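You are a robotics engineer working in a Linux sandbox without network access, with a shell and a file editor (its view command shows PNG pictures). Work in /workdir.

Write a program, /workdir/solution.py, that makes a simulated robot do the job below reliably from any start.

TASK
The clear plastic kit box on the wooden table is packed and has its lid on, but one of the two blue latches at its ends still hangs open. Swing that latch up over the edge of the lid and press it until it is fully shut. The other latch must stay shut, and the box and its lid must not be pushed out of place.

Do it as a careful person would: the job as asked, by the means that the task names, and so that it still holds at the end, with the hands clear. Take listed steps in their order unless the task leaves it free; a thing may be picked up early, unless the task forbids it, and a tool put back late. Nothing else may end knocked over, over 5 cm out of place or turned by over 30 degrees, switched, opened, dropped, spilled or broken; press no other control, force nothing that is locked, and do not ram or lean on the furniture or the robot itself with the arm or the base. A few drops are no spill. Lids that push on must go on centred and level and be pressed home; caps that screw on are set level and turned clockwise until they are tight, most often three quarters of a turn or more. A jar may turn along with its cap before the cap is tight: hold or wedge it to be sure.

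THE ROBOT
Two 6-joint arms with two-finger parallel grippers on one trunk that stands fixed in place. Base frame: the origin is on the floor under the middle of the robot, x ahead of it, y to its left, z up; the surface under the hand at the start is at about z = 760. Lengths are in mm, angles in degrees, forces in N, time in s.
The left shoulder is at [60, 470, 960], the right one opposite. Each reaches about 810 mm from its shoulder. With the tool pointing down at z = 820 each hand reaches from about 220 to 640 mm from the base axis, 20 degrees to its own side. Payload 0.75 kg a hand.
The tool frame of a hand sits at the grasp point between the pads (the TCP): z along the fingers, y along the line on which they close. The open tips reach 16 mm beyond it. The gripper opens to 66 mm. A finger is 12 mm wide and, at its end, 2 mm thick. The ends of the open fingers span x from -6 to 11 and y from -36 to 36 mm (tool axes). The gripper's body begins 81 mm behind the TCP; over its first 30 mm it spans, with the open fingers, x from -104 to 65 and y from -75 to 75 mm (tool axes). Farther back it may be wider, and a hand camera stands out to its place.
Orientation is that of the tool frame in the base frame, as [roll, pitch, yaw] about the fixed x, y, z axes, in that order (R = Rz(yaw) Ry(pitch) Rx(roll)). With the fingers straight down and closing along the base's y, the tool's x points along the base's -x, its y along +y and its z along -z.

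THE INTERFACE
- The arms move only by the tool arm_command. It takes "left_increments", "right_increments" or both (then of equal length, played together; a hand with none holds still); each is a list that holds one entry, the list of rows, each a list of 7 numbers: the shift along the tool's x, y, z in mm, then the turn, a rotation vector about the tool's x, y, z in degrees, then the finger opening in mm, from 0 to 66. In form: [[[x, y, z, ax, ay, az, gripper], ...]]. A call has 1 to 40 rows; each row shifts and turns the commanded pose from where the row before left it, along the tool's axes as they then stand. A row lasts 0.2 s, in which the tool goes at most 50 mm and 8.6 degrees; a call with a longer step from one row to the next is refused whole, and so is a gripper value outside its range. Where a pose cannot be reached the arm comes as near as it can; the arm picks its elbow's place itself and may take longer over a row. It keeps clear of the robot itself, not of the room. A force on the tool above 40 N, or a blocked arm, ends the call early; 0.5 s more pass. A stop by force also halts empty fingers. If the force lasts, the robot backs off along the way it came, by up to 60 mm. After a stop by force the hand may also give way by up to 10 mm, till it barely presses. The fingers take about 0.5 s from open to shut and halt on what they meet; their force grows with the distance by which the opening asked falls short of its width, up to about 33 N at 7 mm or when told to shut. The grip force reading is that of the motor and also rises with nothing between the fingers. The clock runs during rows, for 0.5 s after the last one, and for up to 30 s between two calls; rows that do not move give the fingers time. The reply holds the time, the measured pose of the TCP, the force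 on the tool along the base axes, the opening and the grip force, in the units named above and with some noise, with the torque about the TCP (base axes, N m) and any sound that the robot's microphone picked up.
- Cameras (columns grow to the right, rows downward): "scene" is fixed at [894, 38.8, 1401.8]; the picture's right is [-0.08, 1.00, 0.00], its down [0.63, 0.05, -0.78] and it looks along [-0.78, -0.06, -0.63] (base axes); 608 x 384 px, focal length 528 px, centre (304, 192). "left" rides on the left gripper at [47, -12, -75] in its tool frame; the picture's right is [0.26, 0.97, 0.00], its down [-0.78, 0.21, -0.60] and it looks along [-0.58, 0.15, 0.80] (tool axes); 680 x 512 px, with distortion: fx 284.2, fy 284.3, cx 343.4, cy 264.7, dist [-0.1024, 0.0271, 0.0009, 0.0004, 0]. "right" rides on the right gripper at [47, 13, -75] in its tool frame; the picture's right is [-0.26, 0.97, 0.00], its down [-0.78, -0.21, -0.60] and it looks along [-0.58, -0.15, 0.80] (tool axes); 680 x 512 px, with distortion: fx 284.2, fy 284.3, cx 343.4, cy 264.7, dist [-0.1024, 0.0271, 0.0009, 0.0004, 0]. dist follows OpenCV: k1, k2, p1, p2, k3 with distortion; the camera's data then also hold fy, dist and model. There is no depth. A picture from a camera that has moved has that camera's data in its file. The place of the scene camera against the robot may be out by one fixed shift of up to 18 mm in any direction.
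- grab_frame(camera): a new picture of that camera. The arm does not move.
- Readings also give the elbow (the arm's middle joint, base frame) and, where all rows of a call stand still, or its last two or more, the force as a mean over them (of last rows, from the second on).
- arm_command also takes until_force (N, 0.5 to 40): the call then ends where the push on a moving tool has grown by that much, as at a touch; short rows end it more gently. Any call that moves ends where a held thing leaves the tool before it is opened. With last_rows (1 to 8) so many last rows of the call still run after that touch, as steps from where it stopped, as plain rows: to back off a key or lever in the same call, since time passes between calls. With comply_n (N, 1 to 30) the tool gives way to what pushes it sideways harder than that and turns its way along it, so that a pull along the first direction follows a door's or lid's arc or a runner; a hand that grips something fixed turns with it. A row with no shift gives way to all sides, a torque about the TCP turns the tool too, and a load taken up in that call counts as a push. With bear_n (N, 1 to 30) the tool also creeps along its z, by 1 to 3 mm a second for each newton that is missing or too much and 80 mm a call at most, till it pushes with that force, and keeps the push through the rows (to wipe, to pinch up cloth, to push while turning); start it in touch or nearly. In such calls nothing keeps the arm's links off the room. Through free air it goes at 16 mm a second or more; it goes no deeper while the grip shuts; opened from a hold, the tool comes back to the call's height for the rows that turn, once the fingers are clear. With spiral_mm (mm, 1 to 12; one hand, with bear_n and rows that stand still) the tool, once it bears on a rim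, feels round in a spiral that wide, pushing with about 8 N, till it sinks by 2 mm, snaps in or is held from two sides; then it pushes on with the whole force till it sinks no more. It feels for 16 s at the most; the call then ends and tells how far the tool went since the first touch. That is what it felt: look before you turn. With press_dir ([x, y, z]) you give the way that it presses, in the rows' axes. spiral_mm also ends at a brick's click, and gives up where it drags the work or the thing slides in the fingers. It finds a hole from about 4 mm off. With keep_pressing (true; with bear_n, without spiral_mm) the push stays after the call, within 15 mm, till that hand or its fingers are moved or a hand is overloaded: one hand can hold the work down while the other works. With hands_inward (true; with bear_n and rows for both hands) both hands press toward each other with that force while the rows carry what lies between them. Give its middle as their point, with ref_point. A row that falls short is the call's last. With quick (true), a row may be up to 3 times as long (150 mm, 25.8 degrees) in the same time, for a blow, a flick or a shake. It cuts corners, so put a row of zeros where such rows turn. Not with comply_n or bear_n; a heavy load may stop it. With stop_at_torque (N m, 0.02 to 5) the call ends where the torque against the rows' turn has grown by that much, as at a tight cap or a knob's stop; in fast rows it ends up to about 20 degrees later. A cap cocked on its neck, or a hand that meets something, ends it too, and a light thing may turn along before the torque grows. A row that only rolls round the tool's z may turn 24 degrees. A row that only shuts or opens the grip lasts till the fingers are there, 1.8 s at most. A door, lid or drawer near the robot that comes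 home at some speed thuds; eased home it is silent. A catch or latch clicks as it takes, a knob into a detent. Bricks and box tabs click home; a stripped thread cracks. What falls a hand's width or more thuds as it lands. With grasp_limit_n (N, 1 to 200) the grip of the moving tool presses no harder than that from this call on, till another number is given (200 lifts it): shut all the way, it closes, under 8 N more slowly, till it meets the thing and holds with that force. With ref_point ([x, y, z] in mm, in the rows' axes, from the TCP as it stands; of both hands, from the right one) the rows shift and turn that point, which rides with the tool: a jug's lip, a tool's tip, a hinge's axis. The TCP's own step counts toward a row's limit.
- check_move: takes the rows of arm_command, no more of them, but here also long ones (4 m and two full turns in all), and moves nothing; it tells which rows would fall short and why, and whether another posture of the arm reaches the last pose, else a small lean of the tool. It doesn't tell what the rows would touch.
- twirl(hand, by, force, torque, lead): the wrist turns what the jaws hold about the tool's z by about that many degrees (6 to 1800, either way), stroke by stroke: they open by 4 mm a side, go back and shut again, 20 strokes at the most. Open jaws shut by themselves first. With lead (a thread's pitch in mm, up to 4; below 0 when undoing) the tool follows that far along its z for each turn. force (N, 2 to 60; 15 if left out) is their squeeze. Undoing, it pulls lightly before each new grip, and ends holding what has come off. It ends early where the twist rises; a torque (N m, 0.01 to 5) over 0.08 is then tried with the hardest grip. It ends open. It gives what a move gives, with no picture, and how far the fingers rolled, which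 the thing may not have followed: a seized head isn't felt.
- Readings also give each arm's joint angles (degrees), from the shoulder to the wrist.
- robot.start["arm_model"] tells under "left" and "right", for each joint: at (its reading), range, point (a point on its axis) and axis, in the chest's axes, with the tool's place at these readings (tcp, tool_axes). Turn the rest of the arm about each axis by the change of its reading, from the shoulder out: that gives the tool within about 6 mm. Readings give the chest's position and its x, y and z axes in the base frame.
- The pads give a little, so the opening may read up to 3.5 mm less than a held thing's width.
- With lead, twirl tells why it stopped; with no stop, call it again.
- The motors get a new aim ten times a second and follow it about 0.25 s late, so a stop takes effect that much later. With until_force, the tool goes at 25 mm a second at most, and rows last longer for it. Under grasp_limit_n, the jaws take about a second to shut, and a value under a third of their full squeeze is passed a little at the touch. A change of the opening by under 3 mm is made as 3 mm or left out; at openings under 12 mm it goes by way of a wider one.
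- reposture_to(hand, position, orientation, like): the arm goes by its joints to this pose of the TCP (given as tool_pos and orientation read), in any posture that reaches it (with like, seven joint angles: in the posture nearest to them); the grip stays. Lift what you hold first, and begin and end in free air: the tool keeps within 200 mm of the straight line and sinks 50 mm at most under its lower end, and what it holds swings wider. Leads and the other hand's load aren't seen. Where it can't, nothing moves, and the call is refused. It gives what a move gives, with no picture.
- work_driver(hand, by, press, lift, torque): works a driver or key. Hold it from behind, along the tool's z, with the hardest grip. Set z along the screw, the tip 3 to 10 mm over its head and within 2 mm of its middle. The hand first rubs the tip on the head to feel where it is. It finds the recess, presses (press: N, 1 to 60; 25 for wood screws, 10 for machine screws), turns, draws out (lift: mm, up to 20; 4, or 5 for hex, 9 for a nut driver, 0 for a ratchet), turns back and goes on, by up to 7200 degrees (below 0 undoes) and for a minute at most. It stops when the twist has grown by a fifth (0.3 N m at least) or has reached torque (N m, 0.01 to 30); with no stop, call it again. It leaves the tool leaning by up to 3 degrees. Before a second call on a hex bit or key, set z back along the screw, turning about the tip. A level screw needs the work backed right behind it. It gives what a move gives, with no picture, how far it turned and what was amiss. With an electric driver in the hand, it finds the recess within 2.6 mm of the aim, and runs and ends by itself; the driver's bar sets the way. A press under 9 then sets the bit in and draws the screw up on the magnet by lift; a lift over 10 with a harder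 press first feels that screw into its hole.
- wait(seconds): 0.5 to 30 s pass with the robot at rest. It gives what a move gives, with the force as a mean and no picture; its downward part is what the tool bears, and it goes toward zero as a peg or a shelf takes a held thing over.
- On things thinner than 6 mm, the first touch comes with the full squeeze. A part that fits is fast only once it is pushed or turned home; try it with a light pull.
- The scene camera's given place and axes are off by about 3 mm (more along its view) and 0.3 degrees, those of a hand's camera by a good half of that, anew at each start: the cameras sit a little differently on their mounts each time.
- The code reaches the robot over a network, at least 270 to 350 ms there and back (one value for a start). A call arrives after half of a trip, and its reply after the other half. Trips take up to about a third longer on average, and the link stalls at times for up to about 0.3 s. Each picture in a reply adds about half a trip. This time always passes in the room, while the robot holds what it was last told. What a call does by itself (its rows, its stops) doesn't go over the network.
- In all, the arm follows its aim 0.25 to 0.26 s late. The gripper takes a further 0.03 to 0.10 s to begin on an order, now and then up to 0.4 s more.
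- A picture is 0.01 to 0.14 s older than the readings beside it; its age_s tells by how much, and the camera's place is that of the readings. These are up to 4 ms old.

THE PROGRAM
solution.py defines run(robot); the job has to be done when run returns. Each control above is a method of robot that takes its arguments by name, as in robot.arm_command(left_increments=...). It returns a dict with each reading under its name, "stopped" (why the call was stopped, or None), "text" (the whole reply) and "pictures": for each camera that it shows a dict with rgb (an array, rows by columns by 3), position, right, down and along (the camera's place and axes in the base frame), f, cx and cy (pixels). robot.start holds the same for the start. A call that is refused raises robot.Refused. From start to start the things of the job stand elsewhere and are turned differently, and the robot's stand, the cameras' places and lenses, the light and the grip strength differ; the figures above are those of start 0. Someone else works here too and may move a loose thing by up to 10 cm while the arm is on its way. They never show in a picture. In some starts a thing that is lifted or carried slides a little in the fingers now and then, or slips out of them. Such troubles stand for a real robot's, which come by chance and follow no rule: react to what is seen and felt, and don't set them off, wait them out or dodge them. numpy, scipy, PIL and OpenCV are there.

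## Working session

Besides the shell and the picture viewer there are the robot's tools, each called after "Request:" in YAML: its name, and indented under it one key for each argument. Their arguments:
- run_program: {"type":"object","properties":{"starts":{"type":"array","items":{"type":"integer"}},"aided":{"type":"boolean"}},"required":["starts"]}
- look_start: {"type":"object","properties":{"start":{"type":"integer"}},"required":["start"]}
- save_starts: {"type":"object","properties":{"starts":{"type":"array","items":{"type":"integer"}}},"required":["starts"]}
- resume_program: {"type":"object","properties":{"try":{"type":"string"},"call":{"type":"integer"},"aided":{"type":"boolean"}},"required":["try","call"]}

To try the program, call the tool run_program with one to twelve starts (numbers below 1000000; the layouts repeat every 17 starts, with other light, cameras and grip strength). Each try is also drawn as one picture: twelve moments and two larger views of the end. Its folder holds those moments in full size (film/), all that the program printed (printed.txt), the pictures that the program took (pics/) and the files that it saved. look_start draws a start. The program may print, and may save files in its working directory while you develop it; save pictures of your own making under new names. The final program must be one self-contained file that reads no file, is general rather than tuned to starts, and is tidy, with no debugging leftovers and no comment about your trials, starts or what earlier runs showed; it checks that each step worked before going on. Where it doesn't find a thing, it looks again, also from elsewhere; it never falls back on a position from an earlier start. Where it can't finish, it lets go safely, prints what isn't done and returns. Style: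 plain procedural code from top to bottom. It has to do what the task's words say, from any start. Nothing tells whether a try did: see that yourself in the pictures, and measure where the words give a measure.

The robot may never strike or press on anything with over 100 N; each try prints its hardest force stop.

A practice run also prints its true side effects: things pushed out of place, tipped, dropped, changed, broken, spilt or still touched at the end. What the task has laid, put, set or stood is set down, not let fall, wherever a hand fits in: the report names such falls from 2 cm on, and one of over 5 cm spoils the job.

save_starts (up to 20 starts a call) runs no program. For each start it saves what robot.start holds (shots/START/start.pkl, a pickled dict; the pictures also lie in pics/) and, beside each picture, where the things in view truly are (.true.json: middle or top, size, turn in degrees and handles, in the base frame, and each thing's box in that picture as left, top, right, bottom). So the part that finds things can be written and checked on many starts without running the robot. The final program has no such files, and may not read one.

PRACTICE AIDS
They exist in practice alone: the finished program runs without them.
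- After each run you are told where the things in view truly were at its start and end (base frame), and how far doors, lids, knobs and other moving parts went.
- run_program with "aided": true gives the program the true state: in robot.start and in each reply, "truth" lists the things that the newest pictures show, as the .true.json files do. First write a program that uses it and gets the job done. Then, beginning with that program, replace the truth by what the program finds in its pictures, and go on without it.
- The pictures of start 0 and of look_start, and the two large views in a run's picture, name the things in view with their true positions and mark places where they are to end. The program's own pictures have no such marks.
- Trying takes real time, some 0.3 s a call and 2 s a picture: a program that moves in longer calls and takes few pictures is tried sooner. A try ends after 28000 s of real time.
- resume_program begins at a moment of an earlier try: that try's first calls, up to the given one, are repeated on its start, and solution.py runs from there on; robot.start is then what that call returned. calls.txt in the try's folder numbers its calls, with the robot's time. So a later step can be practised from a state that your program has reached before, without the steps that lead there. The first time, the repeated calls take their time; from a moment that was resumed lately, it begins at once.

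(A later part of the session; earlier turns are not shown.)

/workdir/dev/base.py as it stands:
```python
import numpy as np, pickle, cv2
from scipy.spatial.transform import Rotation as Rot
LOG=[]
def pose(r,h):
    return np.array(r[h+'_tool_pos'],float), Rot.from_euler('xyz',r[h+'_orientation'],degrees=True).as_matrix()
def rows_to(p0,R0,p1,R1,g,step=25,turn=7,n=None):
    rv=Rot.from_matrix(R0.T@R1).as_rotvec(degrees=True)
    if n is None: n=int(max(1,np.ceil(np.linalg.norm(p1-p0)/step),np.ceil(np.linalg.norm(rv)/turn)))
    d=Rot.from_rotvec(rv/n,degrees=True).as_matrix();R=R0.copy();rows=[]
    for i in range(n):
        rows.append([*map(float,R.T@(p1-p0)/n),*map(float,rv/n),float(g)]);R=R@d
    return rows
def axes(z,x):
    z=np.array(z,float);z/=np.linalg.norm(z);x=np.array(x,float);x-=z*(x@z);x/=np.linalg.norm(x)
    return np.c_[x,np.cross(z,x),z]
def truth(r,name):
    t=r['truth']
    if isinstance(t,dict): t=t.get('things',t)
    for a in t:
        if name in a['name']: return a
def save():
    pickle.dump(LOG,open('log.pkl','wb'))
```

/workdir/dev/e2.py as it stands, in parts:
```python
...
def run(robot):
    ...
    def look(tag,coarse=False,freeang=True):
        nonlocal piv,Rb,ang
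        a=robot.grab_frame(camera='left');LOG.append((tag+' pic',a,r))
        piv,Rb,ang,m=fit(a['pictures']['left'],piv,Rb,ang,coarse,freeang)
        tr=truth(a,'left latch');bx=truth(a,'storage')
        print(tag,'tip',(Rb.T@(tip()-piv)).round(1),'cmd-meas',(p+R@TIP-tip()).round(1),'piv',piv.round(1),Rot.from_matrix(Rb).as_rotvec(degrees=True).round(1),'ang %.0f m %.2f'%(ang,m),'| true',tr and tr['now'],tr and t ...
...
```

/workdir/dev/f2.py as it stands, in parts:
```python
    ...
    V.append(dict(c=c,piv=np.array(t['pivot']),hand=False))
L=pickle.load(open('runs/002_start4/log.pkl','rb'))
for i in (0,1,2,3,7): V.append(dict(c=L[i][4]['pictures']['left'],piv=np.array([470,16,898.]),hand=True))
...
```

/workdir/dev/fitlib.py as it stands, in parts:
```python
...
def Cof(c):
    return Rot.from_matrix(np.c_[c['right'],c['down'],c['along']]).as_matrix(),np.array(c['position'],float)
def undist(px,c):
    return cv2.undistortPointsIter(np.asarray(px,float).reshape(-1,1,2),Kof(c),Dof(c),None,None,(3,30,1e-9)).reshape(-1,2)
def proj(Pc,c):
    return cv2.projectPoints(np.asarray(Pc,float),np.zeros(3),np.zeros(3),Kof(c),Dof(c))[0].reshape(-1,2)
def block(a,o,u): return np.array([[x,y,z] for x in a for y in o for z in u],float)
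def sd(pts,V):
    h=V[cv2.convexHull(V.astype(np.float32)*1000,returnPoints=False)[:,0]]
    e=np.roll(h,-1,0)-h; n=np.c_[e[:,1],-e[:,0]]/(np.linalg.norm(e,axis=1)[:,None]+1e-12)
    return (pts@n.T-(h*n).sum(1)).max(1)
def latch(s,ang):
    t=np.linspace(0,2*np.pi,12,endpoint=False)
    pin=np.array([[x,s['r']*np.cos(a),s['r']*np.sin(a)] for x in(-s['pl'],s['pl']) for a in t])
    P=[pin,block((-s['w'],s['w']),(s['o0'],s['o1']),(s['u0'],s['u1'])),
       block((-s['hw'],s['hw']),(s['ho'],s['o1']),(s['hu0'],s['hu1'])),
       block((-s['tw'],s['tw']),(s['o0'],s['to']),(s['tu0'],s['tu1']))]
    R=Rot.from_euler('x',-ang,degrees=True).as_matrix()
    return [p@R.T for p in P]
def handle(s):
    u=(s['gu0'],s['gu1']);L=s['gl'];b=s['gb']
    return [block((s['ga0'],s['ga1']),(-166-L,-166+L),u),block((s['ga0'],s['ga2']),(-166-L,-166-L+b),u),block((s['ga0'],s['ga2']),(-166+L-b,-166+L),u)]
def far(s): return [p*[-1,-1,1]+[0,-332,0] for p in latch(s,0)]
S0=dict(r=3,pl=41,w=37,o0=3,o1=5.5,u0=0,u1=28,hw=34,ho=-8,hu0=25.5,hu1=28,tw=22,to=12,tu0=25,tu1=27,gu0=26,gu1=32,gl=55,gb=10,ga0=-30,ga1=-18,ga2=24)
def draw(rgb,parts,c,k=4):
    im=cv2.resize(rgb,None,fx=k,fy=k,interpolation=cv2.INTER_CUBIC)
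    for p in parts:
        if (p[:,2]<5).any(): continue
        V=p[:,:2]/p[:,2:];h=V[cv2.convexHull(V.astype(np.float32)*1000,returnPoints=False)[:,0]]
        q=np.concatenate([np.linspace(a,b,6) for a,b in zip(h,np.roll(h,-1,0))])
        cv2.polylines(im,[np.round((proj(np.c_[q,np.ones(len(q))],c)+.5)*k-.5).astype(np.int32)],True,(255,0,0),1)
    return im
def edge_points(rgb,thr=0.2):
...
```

Request:
run_program:
  starts: [3,14]
  aided: true

```text
start 3: the program ran to its end; ended at 126 s after 116 calls; force stops 0; side effects: none; picture: runs/004_start3/film.png
truly, at the start (base frame, mm): table box left latch middle [470.0, -27.0, 879.0], turned to 148.0 degrees (shut 0.0, open 150.0); table box carry handle middle [457.0, -200.0, 927.0], turned to -0.0 degrees (shut 0.0, open 92.0); box lid middle [470.0, -200.0, 916.0], turned -90.0 degrees; storage box middle [470.0, -200.0, 840.0], turned -90.0 degrees; table box right latch middle [470.0, -370.0, 918.0], turned to -0.0 degrees (shut 0.0, open 150.0); hand weight middle [470.0, -200.0, 798.0], turned -90.0 degrees
truly, at the end (base frame, mm): table box left latch middle [470.0, -27.0, 879.0], turned to 148.0 degrees (shut 0.0, open 150.0); table box carry handle middle [457.0, -200.0, 927.0], turned to -0.0 degrees (shut 0.0, open 92.0); box lid middle [470.0, -200.0, 916.0], turned -90.0 degrees; storage box middle [470.0, -200.0, 840.0], turned -90.0 degrees; table box right latch middle [470.0, -370.0, 918.0], turned to -0.0 degrees (shut 0.0, open 150.0); hand weight middle [470.0, -200.0, 798.0], turned -90.0 degrees
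truly, parts that move: table box left latch turns from 0 (shut) to 150 (open) degrees: 148 at the start, 148 to 148 on the way, 148 at the end; table box carry handle turns from 0 (shut) to 92 (open) degrees: -0 at the start, -0 to -0 on the way, -0 at the end; table box right latch turns from 0 (shut) to 150 (open) degrees: -0 at the start, -0 to -0 on the way, -0 at the end

start 14: the program ran to its end; ended at 115 s after 116 calls; force stops 0; side effects: none; picture: runs/004_start14/film.png
truly, at the start (base frame, mm): table box left latch middle [520.0, 23.0, 879.0], turned to 148.0 degrees (shut 0.0, open 150.0); table box carry handle middle [507.0, -150.0, 927.0], turned to -0.0 degrees (shut 0.0, open 92.0); box lid middle [520.0, -150.0, 916.0], turned -90.0 degrees; storage box middle [520.0, -150.0, 840.0], turned -90.0 degrees; table box right latch middle [520.0, -320.0, 918.0], turned to -0.0 degrees (shut 0.0, open 150.0); hand weight middle [520.0, -150.0, 798.0], turned -90.0 degrees
truly, at the end (base frame, mm): table box left latch middle [520.0, 23.0, 879.0], turned to 148.0 degrees (shut 0.0, open 150.0); box lid middle [520.0, -150.0, 916.0], turned -90.0 degrees; table box carry handle middle [507.0, -150.0, 927.0], turned to -0.0 degrees (shut 0.0, open 92.0); storage box middle [520.0, -150.0, 840.0], turned -90.0 degrees; hand weight middle [520.0, -150.0, 798.0], turned -90.0 degrees; table box right latch middle [520.0, -320.0, 918.0], turned to -0.0 degrees (shut 0.0, open 150.0)
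truly, parts that move: table box left latch turns from 0 (shut) to 150 (open) degrees: 148 at the start, 148 to 148 on the way, 148 at the end; table box carry handle turns from 0 (shut) to 92 (open) degrees: -0 at the start, -0 to -0 on the way, -0 at the end; table box right latch turns from 0 (shut) to 150 (open) degrees: -0 at the start, -0 to -0 on the way, -0 at the end
```

```bash
cd /workdir; cat > dev/kin.py <<'E'
import numpy as np
from scipy.spatial.transform import Rotation as Rot
IDX=[0,1,3,4,5,6]
def fk(m,q,chest):
    R=np.eye(3);t=np.zeros(3);A=[];P=[]
    for j,i in enumerate(IDX):
        a=np.array(m['axis'][i],float);a/=np.linalg.norm(a);p=np.array(m['point'][i],float)
        A.append(R@a);P.append(R@p+t)
        Ri=Rot.from_rotvec(a*(q[j]-m['at'][i]),degrees=True).as_matrix()
        t=R@(p-Ri@p)+t;R=R@Ri
    tcp=R@np.array(m['tcp'])+t;T=R@Rot.from_matrix(np.array(m['tool_axes']).T).as_matrix()
    J=np.array([np.r_[np.cross(a,tcp-p)*np.pi/180,a] for a,p in zip(A,P)]).T
    return tcp+chest,T,J
def ik(m,q,chest,p,R):
    q=np.array(q,float)
    for _ in range(8):
        a,T,J=fk(m,q,chest);q+=np.linalg.solve(J,np.r_[p-a,Rot.from_matrix(R@T.T).as_rotvec(degrees=True)])
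    return q
E
cat > dev/a3.py <<'E'
import sys; sys.path.insert(0,'dev')
from base import *; from kin import *
np.set_printoptions(linewidth=200,suppress=True)
L=pickle.load(open(sys.argv[1]+'/log.pkl','rb'));s=L[0];m=s['arm_model']['left'];ch=np.array(s['chest position'])
q0=None
for k,(tag,p,R,r,_) in enumerate(L[1:]):
    q=np.array(r['left_joint angles'])[IDX];pm,Rm=pose(r,'left')
    qm=ik(m,q,ch,pm,Rm);qc=ik(m,q,ch,p,R)
    if k==2: print(fk(m,q,ch)[2].round(2),q,(qm-q).round(2))
    if q0 is not None and (k%int(sys.argv[2])==0 or k>74): print(tag.ljust(12),'dq',(qm-q0).round(1),'err',(qc-qm).round(1),'xyz',(p-pm).round(0),'F',np.round(r['left_contact_force']))
    q0=qm
E
python3 dev/a3.py runs/004_start3 1 | sed 's/  */ /g'
```

```text
a dq [ -0.3 7.4 1.7 23.5 5.7 -21.2] err [ 0. 0.7 0.4 0.4 0.3 -0.5] xyz [-2. 0. -7.] F [ 4. -2. 6.]
[[ -7.63 -1.14 -3.35 2.53 -2.2 0. ]
 [ -7.15 0.66 1.94 -0.02 -0.04 0. ]
 [ -0. -10.01 -5.32 2.06 2.71 -0. ]
 [ 0. 0.5 0.5 -0.59 -0.78 -0. ]
 [ 0. 0.87 0.87 0.34 0.01 1. ]
 [ -1. 0. -0. 0.73 -0.63 0.01]] [ 30.1 50.2 86.8 112.5 69.4 -50.7] [-0.02 0. -0.03 0.03 0.02 -0.08]
b dq [ 4.1 15.9 -6. 18.2 8.6 -15.1] err [ 0.2 0.8 -0.7 0.6 0.5 -0.5] xyz [ 0. -2. -2.] F [-15. 9. 7.]
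[0, 0, 4] dq [ 0.1 0.2 -0.1 0.5 0.2 0.1] err [ 0.1 0. -0.3 -0. 0.2 -0.2] xyz [ 0. -1. 2.] F [-12. 8. 4.]
[0, 0, 4] dq [ 0. 0. -0.1 -0. -0. 0.3] err [ 0. -0.6 -0.1 -0.2 0.1 -0.2] xyz [ 0. -1. 6.] F [ 0. 1. -2.]
[0, 0, 4] dq [-0. -0. 0. -0.1 -0.1 0.3] err [ 0. -1.1 0.1 -0.2 -0. -0.1] xyz [ 0. -1. 10.] F [ 5. -3. -6.]
[0, 0, 4] dq [ 0. -0. -0. -0.1 -0.2 0.4] err [ 0. -1.6 0.3 -0.2 0. -0.1] xyz [ 0. -1. 15.] F [ 12. -6. -10.]
[0, 0, 4] dq [-0. -0.2 -0. -0.2 -0.1 0.6] err [ 0. -2. 0.4 -0.1 -0. -0.3] xyz [ 0. -0. 17.] F [ 15. -8. -12.]
[0, 0, 4] dq [-0. -0.5 -0. -0.1 -0.1 0.4] err [ 0. -2. 0.6 -0.1 -0.1 -0.3] xyz [-0. -0. 17.] F [ 16. -9. -11.]
[0, 0, 4] dq [ 0. -0.5 0.1 -0.2 -0.2 0.4] err [ 0. -2.1 0.6 -0.1 0. -0.3] xyz [-0. 0. 17.] F [ 14. -8. -11.]
[0, 0, 4] dq [ 0. -0.6 0.3 0. -0.2 0.4] err [-0. -2.1 0.5 -0.2 0.1 -0.3] xyz [-0. 0. 18.] F [ 12. -6. -12.]
[0, 0, 4] dq [-0. -0.6 -0. -0.3 -0.1 0.5] err [ 0. -2. 0.6 -0.1 -0. -0.3] xyz [-1. 0. 17.] F [ 17. -8. -11.]
[0, 0, 4] dq [-0. -0.5 -0. -0.2 -0.2 0.5] err [ 0. -2.1 0.7 -0.1 -0. -0.4] xyz [-1. 0. 17.] F [ 16. -8. -11.]
[0, 0, 4] dq [ 0. -0.7 0.3 -0.1 -0.2 0.3] err [-0. -1.9 0.5 -0.2 -0. -0.2] xyz [-1. 0. 16.] F [ 18. -9. -11.]
[0, 0, 4] dq [-0. -0.5 0.1 -0.2 -0.1 0.4] err [ 0. -1.9 0.5 -0.1 -0. -0.2] xyz [-1. 0. 16.] F [ 16. -9. -11.]
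[0, 0, -4] dq [ 0. -0. 0.1 0. 0. -0. ] err [ 0. -1.4 0.4 0. 0.1 -0.6] xyz [-1. 0. 12.] F [ 7. -3. -6.]
[0, 0, -4] dq [ 0. -0. 0. 0. -0. -0.4] err [-0. -0.8 0.3 0.2 0.3 -0.7] xyz [-1. 0. 8.] F [ 2. -2. -2.]
[0, 0, -4] dq [-0. -0. 0. 0.1 0. -0.3] err [ 0. -0.2 0.1 0.2 0.5 -0.8] xyz [-1. 0. 3.] F [-1. 2. 1.]
[0, 0, -4] dq [ 0. 0. 0. 0.2 0.1 -0.4] err [-0. 0.3 -0. 0.1 0.5 -0.8] xyz [-1. 0. -1.] F [-6. 3. 4.]
[0, 0, -4] dq [-0. 0.2 -0.1 0. 0.2 -0.4] err [-0. 0.6 -0.1 0.3 0.4 -0.8] xyz [-1. 0. -4.] F [-9. 5. 7.]
[0, 0, -4] dq [ 0. 0.5 -0. 0.2 0.2 -0.5] err [-0. 0.6 -0.2 0.2 0.4 -0.7] xyz [-0. 0. -4.] F [-10. 6. 6.]
[0, 0, -4] dq [ 0. 0.4 -0. 0.2 0.1 -0.4] err [-0. 0.8 -0.3 0.2 0.4 -0.7] xyz [ 0. 0. -4.] F [-9. 5. 6.]
[0, 0, -4] dq [-0. 0.7 -0. 0.2 0.2 -0.3] err [-0. 0.6 -0.4 0.2 0.4 -0.7] xyz [ 1. -0. -2.] F [-14. 9. 8.]
[0, 0, -4] dq [-0. 0.5 -0.2 0.1 0.1 -0.3] err [-0. 0.7 -0.4 0.2 0.4 -0.8] xyz [ 0. -0. -3.] F [-15. 8. 7.]
[0, 0, -4] dq [ 0. 0.6 -0.2 0.1 0.2 -0.5] err [-0. 0.6 -0.4 0.2 0.3 -0.6] xyz [ 1. -0. -2.] F [-16. 9. 8.]
[0, 0, -4] dq [ 0. 0.5 -0.2 0.1 0.1 -0.3] err [-0.1 0.7 -0.4 0.2 0.4 -0.7] xyz [ 1. 0. -3.] F [-14. 8. 8.]
[0, 0, -4] dq [-0. 0.6 -0.2 0.1 0.1 -0.2] err [-0.1 0.6 -0.4 0.3 0.4 -0.8] xyz [ 1. 0. -2.] F [-13. 8. 8.]
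[0, 3, 0] dq [-0.1 0. -0. 0.1 0.3 -0.3] err [-0.2 0.4 0.1 0. 0.4 -0.7] xyz [ 0. 2. -3.] F [-4. 1. 5.]
[0, 3, 0] dq [-0.2 0. 0.1 -0.1 0.2 -0.2] err [-0.4 0.2 0.5 -0.1 0.5 -0.6] xyz [-0. 4. -3.] F [ 5. -5. 2.]
[0, 3, 0] dq [-0.4 0. 0.4 -0.1 0.3 0. ] err [-0.3 -0. 0.6 -0.2 0.5 -0.8] xyz [-1. 3. -2.] F [ 7. -6. 1.]
[0, 3, 0] dq [-0.3 0. 0.6 -0. 0.4 -0.4] err [-0.4 -0.2 0.4 -0.3 0.4 -0.6] xyz [-0. 3. 0.] F [ 8. -6. -1.]
[0, 3, 0] dq [-0.4 0. 0.4 -0.2 0.3 -0.1] err [-0.3 -0.4 0.4 -0.3 0.3 -0.6] xyz [0. 3. 2.] F [ 9. -6. -2.]
[0, 3, 0] dq [-0.4 0. 0.3 -0.3 0.3 -0.1] err [-0.3 -0.6 0.6 -0.2 0.4 -0.7] xyz [-0. 3. 4.] F [ 9. -6. -3.]
[0, 3, 0] dq [-0.4 -0.1 0.6 -0.1 0.3 -0.4] err [-0.2 -0.7 0.4 -0.3 0.4 -0.5] xyz [-0. 2. 6.] F [ 9. -7. -5.]
[0, 3, 0] dq [-0.2 0. 0.3 -0.1 0.3 -0.1] err [-0.3 -1. 0.5 -0.4 0.4 -0.5] xyz [0. 3. 7.] F [12. -8. -5.]
[0, -3, 0] dq [-0. -0. 0.1 -0. 0. -0. ] err [ 0. -0.7 -0. -0.2 0.1 -0.4] xyz [ 0. -1. 7.] F [ 3. -2. -3.]
[0, -3, 0] dq [ 0.3 -0. -0.1 -0.1 -0.2 0.1] err [ 0.1 -0.5 -0.4 0.1 0. -0.3] xyz [ 2. -2. 7.] F [-9. 7. 0.]
[0, -3, 0] dq [ 0.3 -0.1 -0.2 0.2 -0.3 0. ] err [ 0.1 -0.3 -0.6 0.1 0. -0.2] xyz [ 2. -2. 6.] F [-11. 7. 2.]
[0, -3, 0] dq [ 0.3 0.1 -0.4 0.2 -0.2 0.2] err [ 0. -0.2 -0.6 0.1 -0.1 -0.3] xyz [ 2. -2. 5.] F [-10. 8. 2.]
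[0, -3, 0] dq [ 0.3 -0. -0.4 0.2 -0.3 0.1] err [ 0. 0. -0.6 0.1 -0.1 -0.2] xyz [ 2. -1. 3.] F [-12. 8. 4.]
[0, -3, 0] dq [ 0.3 -0. -0.3 0.1 -0.3 0.1] err [ 0.1 0.2 -0.7 0.2 -0. -0.1] xyz [ 2. -2. 2.] F [-13. 9. 5.]
[0, -3, 0] dq [ 0.3 0.1 -0.6 0.3 -0.3 0.2] err [ 0.1 0.4 -0.6 0.1 -0.1 -0.1] xyz [ 1. -2. -1.] F [-15. 9. 6.]
[0, -3, 0] dq [ 0.3 0. -0.3 0.2 -0.3 0.1] err [ 0.1 0.6 -0.7 0.1 -0.1 -0.1] xyz [ 1. -2. -2.] F [-15. 10. 7.]
[3, 0, 0] dq [ 0.1 0.3 -1. 0. -0.2 0.6] err [-0.1 0.7 -0.6 -0.2 0.1 -0.2] xyz [ 1. 0. -4.] F [-16. 10. 8.]
[3, 0, 0] dq [-0. 0.3 -0.8 -0.3 0.1 0.5] err [-0.3 0.7 -0.6 -0.3 -0. -0.2] xyz [ 3. 1. -4.] F [-17. 9. 7.]
[3, 0, 0] dq [-0.2 0.4 -0.9 -0.3 -0.1 0.6] err [-0.3 0.6 -0.5 -0.2 -0. -0.2] xyz [ 2. 1. -4.] F [-16. 8. 7.]
[3, 0, 0] dq [-0.2 0.3 -0.8 -0.3 -0. 0.5] err [-0.2 0.6 -0.6 -0.2 -0. -0.2] xyz [ 2. 1. -4.] F [-16. 9. 7.]
[3, 0, 0] dq [-0.2 0.4 -0.9 -0.3 -0. 0.5] err [-0.2 0.6 -0.6 -0.2 -0. -0.2] xyz [ 2. 1. -4.] F [-16. 9. 8.]
[3, 0, 0] dq [-0.1 0.3 -0.8 -0.3 -0.1 0.5] err [-0.3 0.6 -0.6 -0.3 -0. -0.1] xyz [ 3. 1. -4.] F [-16. 9. 7.]
[-3, 0, 0] dq [-0. 0. -0.1 -0. -0. -0.1] err [-0.1 0.2 0.3 0.1 0. -0.5] xyz [-1. 1. -4.] F [ 7. -3. 1.]
[-3, 0, 0] dq [ 0.1 -0. 0.9 0.4 -0. -0.6] err [ 0. -0.1 0.3 0. 0.1 -0.5] xyz [-1. 0. -0.] F [ 8. -4. -1.]
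[-3, 0, 0] dq [ 0.1 -0. 0.7 0.1 -0.1 -0.2] err [ 0.1 -0.5 0.5 0.2 0.3 -0.8] xyz [-2. 0. 3.] F [11. -6. -3.]
[-3, 0, 0] dq [ 0.1 0. 0.7 0.2 0.1 -0.5] err [ 0.1 -0.8 0.6 0.3 0.3 -0.8] xyz [-2. -0. 7.] F [12. -7. -5.]
[-3, 0, 0] dq [ 0.2 -0. 1.1 0.4 -0. -0.7] err [ 0.1 -1.1 0.3 0.2 0.4 -0.6] xyz [-1. -1. 11.] F [13. -7. -9.]
[-3, 0, 0] dq [ 0.2 0. 0.6 0.3 0. -0.5] err [ 0.1 -1.5 0.5 0.2 0.4 -0.6] xyz [-1. -1. 14.] F [16. -8. -9.]
[-3, 0, 0] dq [ 0.2 -0.1 0.8 0.3 0. -0.3] err [ 0.1 -1.8 0.5 0.2 0.4 -0.8] xyz [-0. -1. 17.] F [ 16. -8. -11.]
[-3, 0, 0] dq [ 0.2 -0.1 0.6 0.4 0.1 -0.5] err [ 0. -2. 0.7 0.2 0.4 -0.8] xyz [-0. -0. 18.] F [ 17. -9. -13.]
[-3, 0, 0] dq [ 0.1 -0.4 0.9 0.2 0.1 -0.6] err [ 0.1 -2. 0.6 0.3 0.4 -0.7] xyz [-1. -1. 18.] F [ 16. -10. -12.]
[-3, 0, 0] dq [ 0.3 -0.4 0.8 0.4 0. -0.5] err [ 0. -1.9 0.5 0.2 0.5 -0.7] xyz [-0. -1. 18.] F [ 16. -10. -12.]
[3, 0, 0] dq [ 0. -0. 0.1 0.1 0.1 -0.1] err [-0.2 -1.6 -0.3 -0.2 0.3 -0.1] xyz [ 3. -1. 18.] F [ 2. -1. -8.]
[3, 0, 0] dq [-0.1 -0.1 -0.5 -0.3 -0.1 0.6] err [-0.3 -1.2 -0.5 -0.3 0.3 -0.2] xyz [ 4. 0. 15.] F [-8. 3. -3.]
[3, 0, 0] dq [-0.1 -0. -0.8 -0.3 -0. 0.6] err [-0.4 -0.8 -0.5 -0.3 0.3 -0.3] xyz [ 4. 1. 11.] F [-9. 5. -2.]
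[3, 0, 0] dq [-0.3 0. -0.7 -0.3 0. 0.4] err [-0.3 -0.5 -0.6 -0.3 0.2 -0.2] xyz [4. 1. 8.] F [-10. 4. -1.]
[0, 3, 2] dq [-0.3 0. -0.1 -0.3 0. 0.2] err [-0.3 -1. 0.1 -0.2 0.4 -0.4] xyz [ 2. 2. 10.] F [-2. -1. -3.]
[0, 3, 2] dq [-0.3 -0.1 0.1 -0.2 0.1 -0. ] err [-0.3 -1.4 0.6 -0.3 0.5 -0.3] xyz [ 0. 2. 11.] F [13. -8. -8.]
[0, 3, 2] dq [-0.3 -0. 0.6 -0.3 0.2 0. ] err [-0.3 -1.8 0.6 -0.2 0.5 -0.4] xyz [ 1. 2. 16.] F [ 14. -12. -12.]
[0, 3, 2] dq [-0.3 -0.4 0.6 -0.2 0.3 -0. ] err [-0.3 -1.9 0.5 -0.2 0.4 -0.3] xyz [ 2. 2. 17.] F [ 16. -10. -13.]
[0, 3, 2] dq [-0.3 -0.4 0.5 -0.2 0.2 0. ] err [-0.4 -2. 0.5 -0.2 0.4 -0.3] xyz [ 2. 2. 17.] F [ 15. -10. -11.]
[0, 3, 2] dq [-0.3 -0.5 0.5 -0.2 0.3 0.1] err [-0.3 -1.9 0.6 -0.3 0.4 -0.3] xyz [ 1. 2. 17.] F [ 15. -10. -12.]
[0, 3, 2] dq [-0.4 -0.5 0.6 -0.2 0.2 0.1] err [-0.3 -1.9 0.5 -0.3 0.4 -0.3] xyz [ 1. 2. 17.] F [ 16. -10. -12.]
[0, 3, 2] dq [-0.3 -0.4 0.3 -0.3 0.2 0. ] err [-0.3 -2. 0.6 -0.3 0.4 -0.3] xyz [ 0. 2. 17.] F [ 15. -10. -12.]
[0, -3, -2] dq [-0. -0.1 0.1 -0. 0. -0. ] err [ 0.1 -1.4 0. -0. 0.2 -0.4] xyz [ 0. -1. 14.] F [ 5. -1. -8.]
[0, -3, -2] dq [ 0.3 0. -0.1 0.1 -0. 0. ] err [ 0.1 -1. -0.4 0.1 -0. -0.4] xyz [ 2. -2. 12.] F [-6. 5. -3.]
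[0, -3, -2] dq [ 0.4 -0. -0.5 0.3 -0.3 -0.1] err [-0. -0.5 -0.4 0. 0.1 -0.4] xyz [ 2. -1. 7.] F [-10. 6. 2.]
[0, -3, -2] dq [ 0.3 0. -0.5 0.1 -0.1 0.1] err [ 0. -0. -0.4 0.2 -0. -0.5] xyz [ 2. -1. 3.] F [-11. 8. 3.]
[0, -3, -2] dq [ 0.3 -0. -0.6 0.2 -0.3 -0. ] err [ 0.1 0.4 -0.3 0.2 0. -0.6] xyz [ 1. -1. -2.] F [-14. 9. 7.]
[0, -3, -2] dq [ 0.4 0.2 -0.3 0.3 -0.2 -0.1] err [ 0. 0.7 -0.5 0.2 -0. -0.5] xyz [ 1. -1. -4.] F [-15. 10. 7.]
[0, -3, -2] dq [ 0.2 0.5 -0.6 0.3 -0.2 -0. ] err [ 0.1 0.7 -0.5 0.1 0. -0.5] xyz [ 1. -1. -4.] F [-16. 10. 7.]
[0, -3, -2] dq [ 0.3 0.5 -0.5 0.2 -0.3 0. ] err [ 0.1 0.7 -0.6 0.2 0.1 -0.5] xyz [ 1. -1. -3.] F [-15. 9. 8.]
wait dq [ 0.1 0.2 -0.3 0.1 -0. -0. ] err [-0. 0.5 -0.3 0.1 0.1 -0.5] xyz [ 0. -0. -3.] F [-11. 7. 6.]
slow dq [-0. -3. 0.7 -1.2 -1.4 3.6] err [ 0. -2. 0.5 -0.2 -0. -0.2] xyz [-1. 0. 16.] F [ 17. -9. -11.]
slow dq [ 0. 2.9 -0.6 1. 1. -3.4] err [-0. 0.6 -0.3 0.2 0.5 -0.8] xyz [ 0. 0. -2.] F [-16. 9. 8.]
fast dq [ 0. -2.9 0.6 -0.9 -1.1 3.3] err [-0.1 -2. 0.5 -0.3 0.1 -0.1] xyz [-1. 1. 16.] F [ 16. -9. -11.]
fast dq [ 0. 2.9 -0.5 0.8 1.1 -3.3] err [-0.1 0.7 -0.4 0.3 0.5 -0.8] xyz [ 1. 0. -2.] F [-15. 8. 8.]
tilt dq [ 0.2 5.9 -3.1 7.8 9.9 -4.7] err [ 0.1 0.7 -0.4 0.5 0.7 -0.7] xyz [-0. -0. -2.] F [-15. 9. 9.]
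tilt dq [ 0.7 4.6 -3.4 5.4 7. -1.7] err [ 0.1 0.7 -0.5 0.2 0.6 -0.7] xyz [-1. -0. -2.] F [-14. 9. 10.]
tilt dq [ -0.8 -11.9 6.6 -13.2 -17.4 8.6] err [-0.3 -2.2 0.7 -0.7 -0.3 0. ] xyz [ 1. 2. 16.] F [ 16. -10. -11.]
```

```bash
cd /workdir; python3 dev/a3.py runs/004_start14 6 | sed 's/  */ /g' | tail -32; python3 - <<'E'
from PIL import Image
import glob
W=Image.new('RGB',(1600,1066))
a=sorted(glob.glob('runs/004_start3/pics/*left.png'));b=sorted(glob.glob('runs/004_start14/pics/*left.png'))
for k,(n,bx) in enumerate([(a[3],(250,50,490,290)),(b[3],(250,50,490,290)),(a[-2],(200,50,440,290)),('runs/003_start4/pics/022_left.png',(280,70,560,350)),('runs/003_start4/pics/031_left.png',(280,70,560,350)),('runs/003_start4/pics/041_left.png',(280,70,560,350))]):
    W.paste(Image.open(n).convert('RGB').crop(bx).resize((533,533),Image.BICUBIC),(k%3*533,k//3*533))
W.save('pics/z.png')
E
```

```text
[[-6.81 -1.19 -3.31 2.38 -2.45 -0. ]
 [-7.99 0.49 1.38 0. -0.02 0. ]
 [-0. -9.99 -5.18 2.35 2.48 -0. ]
 [ 0. 0.38 0.38 -0.67 -0.71 -0. ]
 [ 0. 0.92 0.92 0.28 -0. 1. ]
 [-1. 0. -0. 0.68 -0.7 0. ]] [ 22.6 53.2 79.9 105.9 73.4 -44.9] [ 0.03 -0.02 -0.03 -0.05 0.03 0.01]
[0, 0, 4] dq [ 0. -0.1 0. -0.1 -0.1 0.2] err [-0.4 -1.4 -0. -0.8 0. 0. ] xyz [ 2. 2. 12.] F [ 2. -0. -6.]
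[0, 0, 4] dq [-0. -0.6 0.2 -0.1 -0.1 0.4] err [-0.3 -2.1 0.1 -0.7 -0.2 0.3] xyz [ 2. 2. 18.] F [ 16. -7. -10.]
[0, 0, -4] dq [ 0. -0. 0. 0.2 -0. -0.5] err [-0.3 -0.1 -0.3 -0. 0.2 -0.5] xyz [2. 2. 3.] F [-11. 3. 3.]
[0, 0, -4] dq [ 0. 0.4 -0.1 0.1 0.1 -0.3] err [-0.3 0.7 -0.6 0. 0.3 -0.6] xyz [ 3. 2. -2.] F [-14. 6. 7.]
[0, 3, 0] dq [-0.3 -0. 0.3 -0.1 0.3 -0.2] err [-0.5 -0.3 0.5 -0.4 0.3 -0.6] xyz [0. 4. 0.] F [ 5. -4. 1.]
[0, -3, 0] dq [ 0.3 -0. -0.1 -0.1 -0.1 0.1] err [-0. -0.6 -0. 0. -0.2 -0.5] xyz [2. 0. 5.] F [-5. 2. 1.]
[0, -3, 0] dq [ 0.3 0. -0.4 0.2 -0.2 0.1] err [-0.1 0.3 -0.5 -0. -0.2 -0.1] xyz [ 2. 0. -2.] F [-12. 7. 7.]
[3, 0, 0] dq [-0.2 0.3 -0.8 -0.2 -0.1 0.4] err [-0.4 0.5 -0.6 -0.5 -0.2 0.1] xyz [ 3. 3. -3.] F [-16. 7. 7.]
[-3, 0, 0] dq [ 0.2 0. 1. 0.4 0.1 -0.6] err [-0.1 -2.2 0.5 -0. 0.1 -0.7] xyz [ 2. 0. 20.] F [ 17. -6. -13.]
[3, 0, 0] dq [-0. -0.1 -0.8 -0.1 -0.1 0.6] err [-0.3 -1.2 -0.6 -0.4 0.2 -0.1] xyz [ 4. 1. 15.] F [-5. 1. -4.]
[0, 3, 2] dq [-0.4 -0.1 0.6 -0.3 0.2 0. ] err [-0.4 -2. 0.2 -0.4 0.3 -0.2] xyz [ 3. 2. 19.] F [ 16. -8. -13.]
[0, -3, -2] dq [ 0.4 -0. 0. 0.3 -0. -0.1] err [-0.1 -1.3 -0.4 -0.1 -0.3 -0.3] xyz [ 4. -0. 14.] F [ 2. 1. -5.]
[0, -3, -2] dq [ 0.4 0. -0.4 0.3 -0.3 0. ] err [-0. 0.1 -0.5 -0. -0.2 -0.5] xyz [ 2. -0. 1.] F [-12. 6. 4.]
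[0, -3, -2] dq [ 0.3 0. -0.4 0.2 -0.3 -0.1] err [-0.1 0.5 -0.6 0. -0.2 -0.4] xyz [ 2. -0. -2.] F [-14. 6. 7.]
[0, -3, -2] dq [ 0.4 0.4 -0.7 0.2 -0.3 0.1] err [-0.1 0.5 -0.3 0. -0.1 -0.5] xyz [ 2. 1. -3.] F [-14. 7. 6.]
[0, -3, -2] dq [ 0.2 0.5 -0.5 0.2 -0.2 0. ] err [-0. 0.4 -0.3 0.1 -0.2 -0.6] xyz [ 1. -0. -3.] F [-15. 6. 7.]
wait dq [ 0.1 0.1 -0.1 0.2 -0. -0.1] err [-0.1 0.3 -0.2 -0.1 -0.1 -0.5] xyz [ 1. 0. -3.] F [-11. 5. 7.]
slow dq [ 0.1 -2.9 1.1 -0.9 -0.9 3.5] err [-0.1 -2. 0.2 -0.3 -0.2 -0.1] xyz [ 2. 1. 18.] F [ 17. -6. -12.]
slow dq [-0. 2.8 -1. 0.7 0.4 -3.2] err [-0.1 0.4 -0.3 0. 0.3 -0.7] xyz [ 1. 1. -2.] F [-13. 6. 7.]
fast dq [ 0. -2.9 0.7 -0.8 -0.5 3.5] err [-0.1 -2. 0.5 -0.2 -0.1 -0.4] xyz [ 1. 1. 16.] F [ 16. -6. -10.]
fast dq [ 0. 2.7 -0.7 0.8 0.4 -3.3] err [-0.2 0.7 -0.4 0. 0.4 -0.8] xyz [ 1. 1. -4.] F [-15. 6. 7.]
tilt dq [ 0.3 6. -3.2 8.7 8.9 -4.5] err [-0.1 0.4 -0.3 -0. 0.5 -0.7] xyz [-0. 1. -2.] F [-14. 7. 8.]
tilt dq [ 0.9 4.4 -3.4 5.9 6.1 -1.6] err [-0.3 0.5 -0.4 -0.2 0.6 -0.6] xyz [ 0. 2. -2.] F [-14. 6. 10.]
tilt dq [ -1.1 -11.3 6.7 -14.5 -14.9 8. ] err [-0.4 -2.5 0.7 -0.9 -0.4 0.1] xyz [ 2. 3. 18.] F [ 16. -8. -10.]
```

View /workdir/pics/z.png

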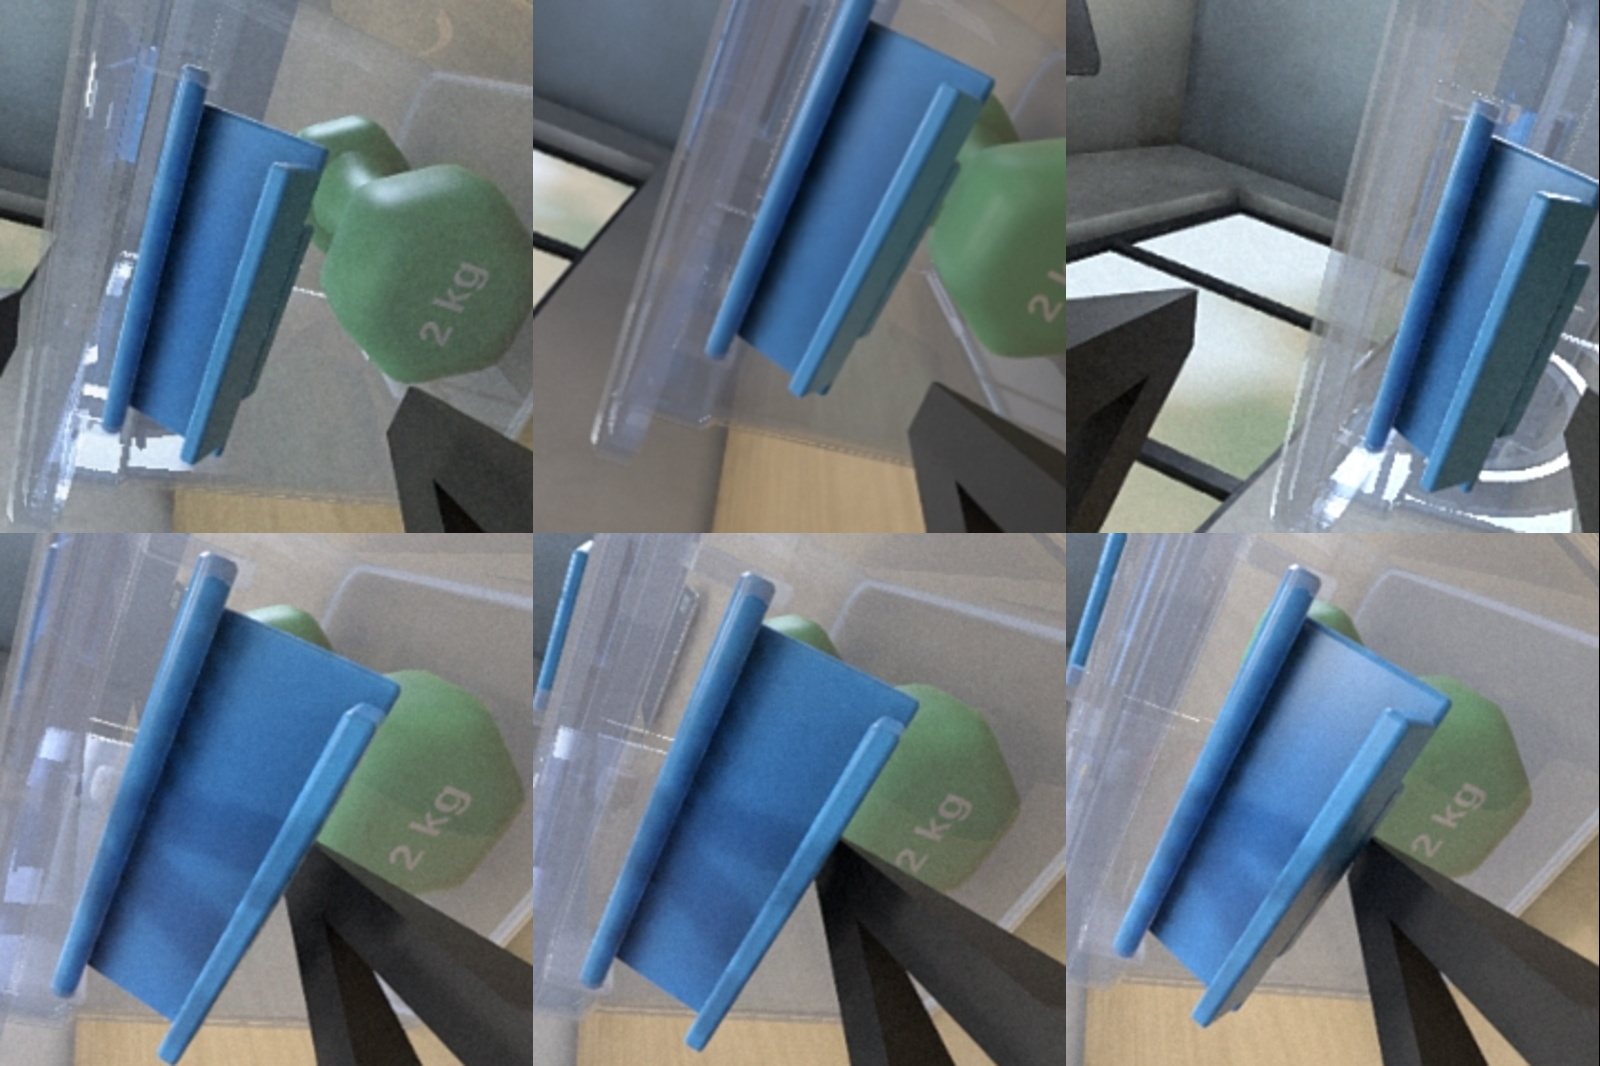

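```bash
cd /workdir; cat >> dev/fitlib.py <<'E'
def blueness(rgb):
    f=cv2.GaussianBlur(rgb.astype(np.float32),(0,0),0.8)
    cool=0.3*f[...,1]+0.7*f[...,2]
    return (cool-f[...,0])/(cool+f[...,0]+20)
E
cat > dev/f3.py <<'E'
import sys; sys.path.insert(0,'dev')
from fitlib import *
from PIL import Image
import glob
a=sorted(glob.glob('runs/004_start3/pics/*left.png'));b=sorted(glob.glob('runs/004_start14/pics/*left.png'))
T=[]
for n in [a[1],a[3],b[3],a[-2],'runs/003_start4/pics/041_left.png','runs/003_start4/pics/070_left.png']:
    rgb=np.array(Image.open(n).convert('RGB'));x=blueness(rgb)
    col=cv2.applyColorMap(np.clip(x/.4*255,0,255).astype(np.uint8),cv2.COLORMAP_TURBO)[...,::-1].copy()
    cs,_=cv2.findContours((x>.17).astype(np.uint8),cv2.RETR_LIST,cv2.CHAIN_APPROX_NONE);cv2.drawContours(col,cs,-1,(255,255,255),1)
    T.append(col[:360,100:560])
Image.fromarray(np.vstack([np.hstack(T[:3]),np.hstack(T[3:])])).save('pics/z.png')
E
python3 dev/f3.py
```

```text
(no output)
```

View /workdir/pics/z.png

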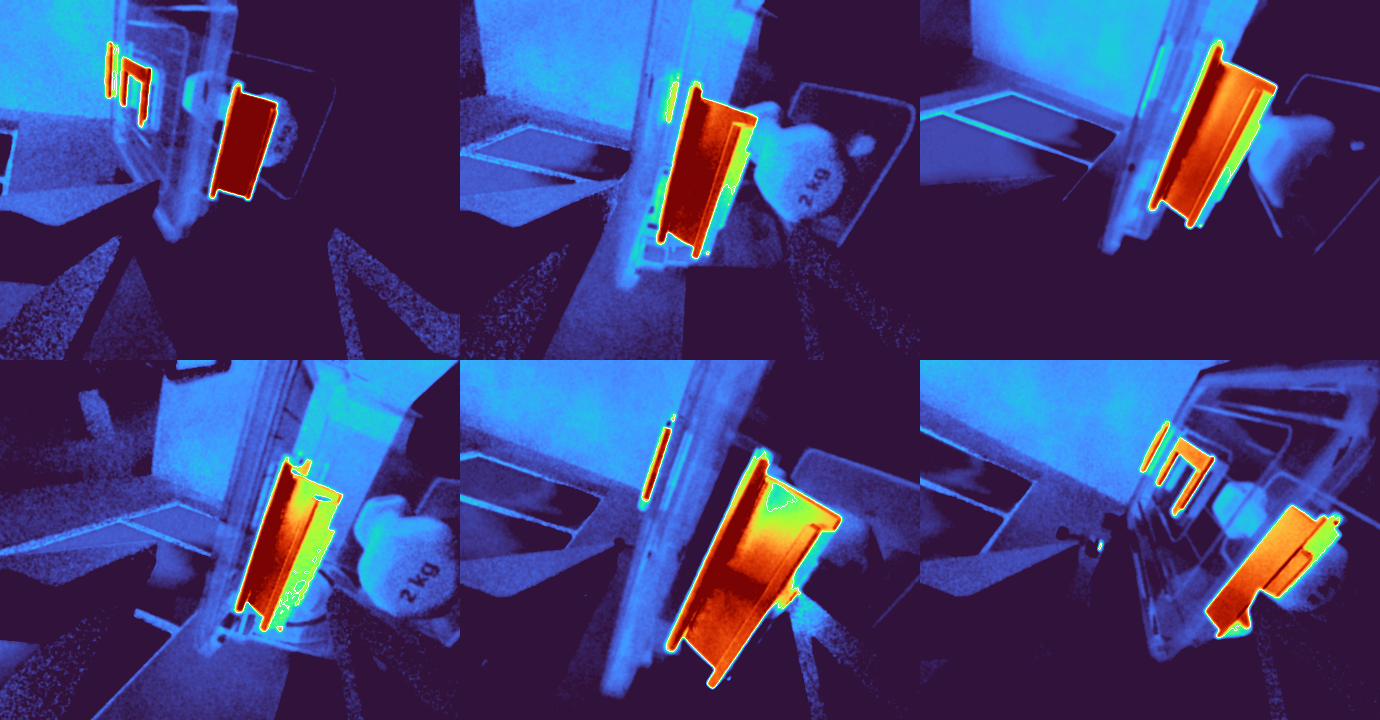

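```bash
cd /workdir; cat > dev/f4.py <<'E'
import sys; sys.path.insert(0,'dev')
from fitlib import *
from PIL import Image
from scipy.sparse import lil_matrix
np.set_printoptions(linewidth=200,suppress=True)
s=dict(S0);s.update(o0=3,o1=5.5,u1=28,hw=33,ho=-9,hu0=25.8,hu1=28.3,to=12.6,tu0=25.2,tu1=27.2,gu0=26,gu1=31,gl=54,gb=11,ga0=-31,ga1=-18,ga2=23,dil=.3,ang=25.9)
V=[]
for k in (3,6,8,9,10,13,14):
    d=pickle.load(open(f'shots/{k}/start.pkl','rb'));c=d['pictures']['scene']
    t=[t for t in json.load(open(f'shots/{k}/pics/000_scene.true.json'))['things'] if 'left latch' in t['name']][0]
    V.append(dict(c=c,piv=np.array(t['pivot']),hand=False,ang=148))
L=pickle.load(open('runs/002_start4/log.pkl','rb'))
for i in (0,1): V.append(dict(c=L[i][4]['pictures']['left'],piv=np.array([470,16,898.]),hand=True,ang=148))
L=[l for l in pickle.load(open('runs/003_start4/log.pkl','rb')) if l[0].endswith('pic')]
for i in (0,1,4,5,6): V.append(dict(c=L[i][1]['pictures']['left'],piv=np.array([470,16,898.]),hand=True,ang=148))
for i in (-1,-2,-4,-9): V.append(dict(c=L[i][1]['pictures']['left'],piv=np.array([482,7,898.]),hand=True,ang=25.9))
for r,pv in (('3',[470,-34,898.]),('14',[520,16,898.])):
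    L=[l for l in pickle.load(open(f'runs/004_start{r}/log.pkl','rb'))[1:] if l[4]]
    for i in (0,1,2,4,-1): V.append(dict(c=L[i][4]['pictures']['left'],piv=np.array(pv),hand=True,ang=148))
def cam_parts(parts,v,x):
    Rc,pc=Cof(v['c']);R=Rot.from_rotvec(x[3:],degrees=True).as_matrix()
    return [((p@R.T+v['piv']+x[:3])-pc)@Rc for p in parts]
def model(s,v): return latch(s,v['ang'])+handle(s)+far(s)
def res(s,v,x,pts):
    return np.min([sd(pts,p[:,:2]/p[:,2:]) for p in cam_parts(model(s,v),v,x)],0)*v['c']['f']-s['dil']
def keep(s,v,x,P):
    R=Rot.from_euler('x',-v['ang'],degrees=True).as_matrix()
    q=cam_parts([block((-s['w'],s['w']),(s['ho'],s['to']),(s['hu1'],))@R.T,np.array([[0,0,0],[0,0,1.]])@R.T,block((37.5,43),(-4,4),(-4,4)),block((-37.5,-43),(-4,4),(-4,4))],v,x)
    ok=(sd(P,q[2][:,:2]/q[2][:,2:])>0)&(sd(P,q[3][:,:2]/q[3][:,2:])>0)
    if v['ang']>90 and (q[1][1]-q[1][0])@q[0].mean(0)<0.05*np.linalg.norm(q[0].mean(0)): ok&=sd(P,q[0][:,:2]/q[0][:,2:])*v['c']['f']>2.5
    return ok
def rob(r,sc): return np.sign(r)*np.sqrt(np.log1p((r/sc)**2))
for v in V:
    c=v['c'];P=v['P']=undist(edge_points(c['rgb'],.2),c)
    n,lab,st,ce=cv2.connectedComponentsWithStats((blueness(c['rgb'])>.25).astype(np.uint8))
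    x=np.zeros(6);q=cam_parts(model(s,v),v,x)[1].mean(0);u=proj([q],c)[0]
    k=min([k for k in range(1,n) if st[k,4]>200],key=lambda k:np.linalg.norm(ce[k]-u))
    w=np.r_[undist(ce[k],c)[0],1];x=np.r_[Cof(c)[0]@(w*q[2]-q),0,0,0]
    for sc,lim in((8,40),(4,20),(2,10),(1,5)):
        pts=P[(np.abs(res(s,v,x,P))<lim)&(keep(s,v,x,P) if sc<5 else True)]
        x=least_squares(lambda x:np.r_[rob(res(s,v,x,pts),sc),x[3:]*(.3 if v['hand'] else 10)],x).x
    v['x']=x;v['pts']=pts
keys=[k for k in s if k not in('u0','ang')];s0=dict(s)
for rep in range(2):
  def full(z):
    s2=dict(s);s2.update(zip(keys,z[:len(keys)]));out=[]
    for i,v in enumerate(V):
        x=z[len(keys)+6*i:][:6];out.append(rob(res(s2,v,x,v['pts']),.6));out.append(x[3:]*(.2 if v['hand'] else 10))
    out.append((z[:len(keys)]-[s0[k] for k in keys])*1.5)
    return np.concatenate(out)
  z=np.r_[[s[k] for k in keys],np.concatenate([v['x'] for v in V])]
  J=lil_matrix((len(full(z)),len(z)));J[:,:len(keys)]=1;o=0
  for i,v in enumerate(V): n=len(v['pts'])+3;J[o:o+n,len(keys)+6*i:len(keys)+6*i+6]=1;o+=n
  z=least_squares(full,z,jac_sparsity=J,max_nfev=40,x_scale='jac').x
  s.update(zip(keys,z[:len(keys)]));print({k:round(float(a),1) for k,a in s.items()})
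  for i,v in enumerate(V):
    x=v['x']=z[len(keys)+6*i:][:6];P=v['P'];v['pts']=P[(np.abs(res(s,v,x,P))<4)&keep(s,v,x,P)]
T=[]
for i,v in enumerate(V):
    x=v['x'];print(i,x.round(1),np.median(np.abs(res(s,v,x,v['pts']))).round(2))
    if i in(8,12,14,15,17,20,22,25):
        cp=cam_parts(model(s,v),v,x);im=draw(v['c']['rgb'],cp,v['c']);u=proj([cp[1].mean(0)],v['c'])[0]*4;h=70*284*4/cp[1][:,2].mean()*.75
        T.append(np.array(Image.fromarray(im).crop((int(u[0]-h),int(u[1]-h),int(u[0]+h),int(u[1]+h))).resize((450,450),Image.LANCZOS)))
Image.fromarray(np.vstack([np.hstack(T[:4]),np.hstack(T[4:])])).save('pics/z.png')
E
time python3 dev/f4.py
```

```text
{'r': 2.7, 'pl': 42.2, 'w': 37.7, 'o0': 4.8, 'o1': 6.5, 'u0': 0.0, 'u1': 29.5, 'hw': 33.9, 'ho': -9.4, 'hu0': 26.7, 'hu1': 30.2, 'tw': 21.3, 'to': 14.4, 'tu0': 24.7, 'tu1': 29.6, 'gu0': 26.4, 'gu1': 31.5, 'gl': 54.0, 'gb': 11.5, 'ga0': -31.0, 'ga1': -17.1, 'ga2': 23.1, 'dil': -0.3, 'ang': 25.9}
{'r': 2.7, 'pl': 42.4, 'w': 37.8, 'o0': 4.7, 'o1': 6.5, 'u0': 0.0, 'u1': 29.5, 'hw': 34.0, 'ho': -9.4, 'hu0': 26.9, 'hu1': 30.2, 'tw': 21.3, 'to': 14.5, 'tu0': 24.9, 'tu1': 29.6, 'gu0': 26.4, 'gu1': 31.4, 'gl': 54.0, 'gb': 11.5, 'ga0': -31.0, 'ga1': -17.1, 'ga2': 23.1, 'dil': -0.2, 'ang': 25.9}
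0 [-6.9  4.3 -2.2  0.2 -0.   0. ] 0.21
1 [-11.4  11.2  -5.4  -0.   -0.    0. ] 0.13
2 [ 5.  -4.4 -6.5 -0.1 -0.1 -0.3] 0.27
3 [-1.8 -5.9 -6.8  0.1  0.1  0.3] 0.33
4 [-5.  -2.3 -0.9  0.2 -0.  -0.1] 0.25
5 [-12.9  -3.6  -3.   -0.3  -0.   -0.1] 0.26
6 [13.7 -7.3 -6.3  0.1 -0.   0. ] 0.19
7 [ 2.6 -4.7 -4.4 -0.2 -2.9 -1.9] 0.32
8 [ 1.7  2.4 -4.3  0.6 -3.4 -0.8] 0.3
9 [ 2.8  2.9 -3.9  0.6 -3.4 -0.3] 0.3
10 [ 1.1 -2.9 -6.5 -0.3 -4.2  3.8] 0.44
11 [ 0.6 -1.1 -5.4  3.6 -3.1  2. ] 0.23
12 [ 0.8 -0.8 -5.4  3.9 -3.   1.5] 0.23
13 [ 0.6 -1.1 -5.4  3.6 -3.   1.8] 0.16
14 [-4.6 11.4 -3.7  0.5 -2.2 -9.1] 0.29
15 [ 6.5  1.1 -7.3  0.5 -3.9 -2. ] 0.39
16 [ 7.1  1.9 -5.8  0.7 -3.6 -1.8] 0.23
17 [ 6.6  1.4 -6.1  0.6 -3.7 -1.9] 0.33
18 [ 4.  -3.2  1.3 -0.7 -1.1  0.9] 0.26
19 [ 4.9 -3.5  1.1 -0.4 -0.4  0.6] 0.34
20 [ 0.9  3.9  6.6  2.3 -1.3 -9.6] 0.23
21 [ 3.9  0.1  2.  -0.4  0.  -2.9] 0.16
22 [ 4.7 -6.9  1.3  1.9 -0.7  4.1] 0.17
23 [-10.5 -21.  -30.3  -2.4  -5.6  -4. ] 0.38
24 [-14.1  -5.4 -15.9  -0.4  -5.8  -3.2] 0.44
25 [-20.5 -12.6 -14.1   5.   -6.9   0.5] 0.41
26 [-17.2  -8.7 -13.9  -0.4  -7.   -0.1] 0.29
27 [-19.3  -9.6 -13.2   1.5  -6.   -1.7] 0.55
real	1m11.754s
user	1m11.702s
sys	0m0.280s
```

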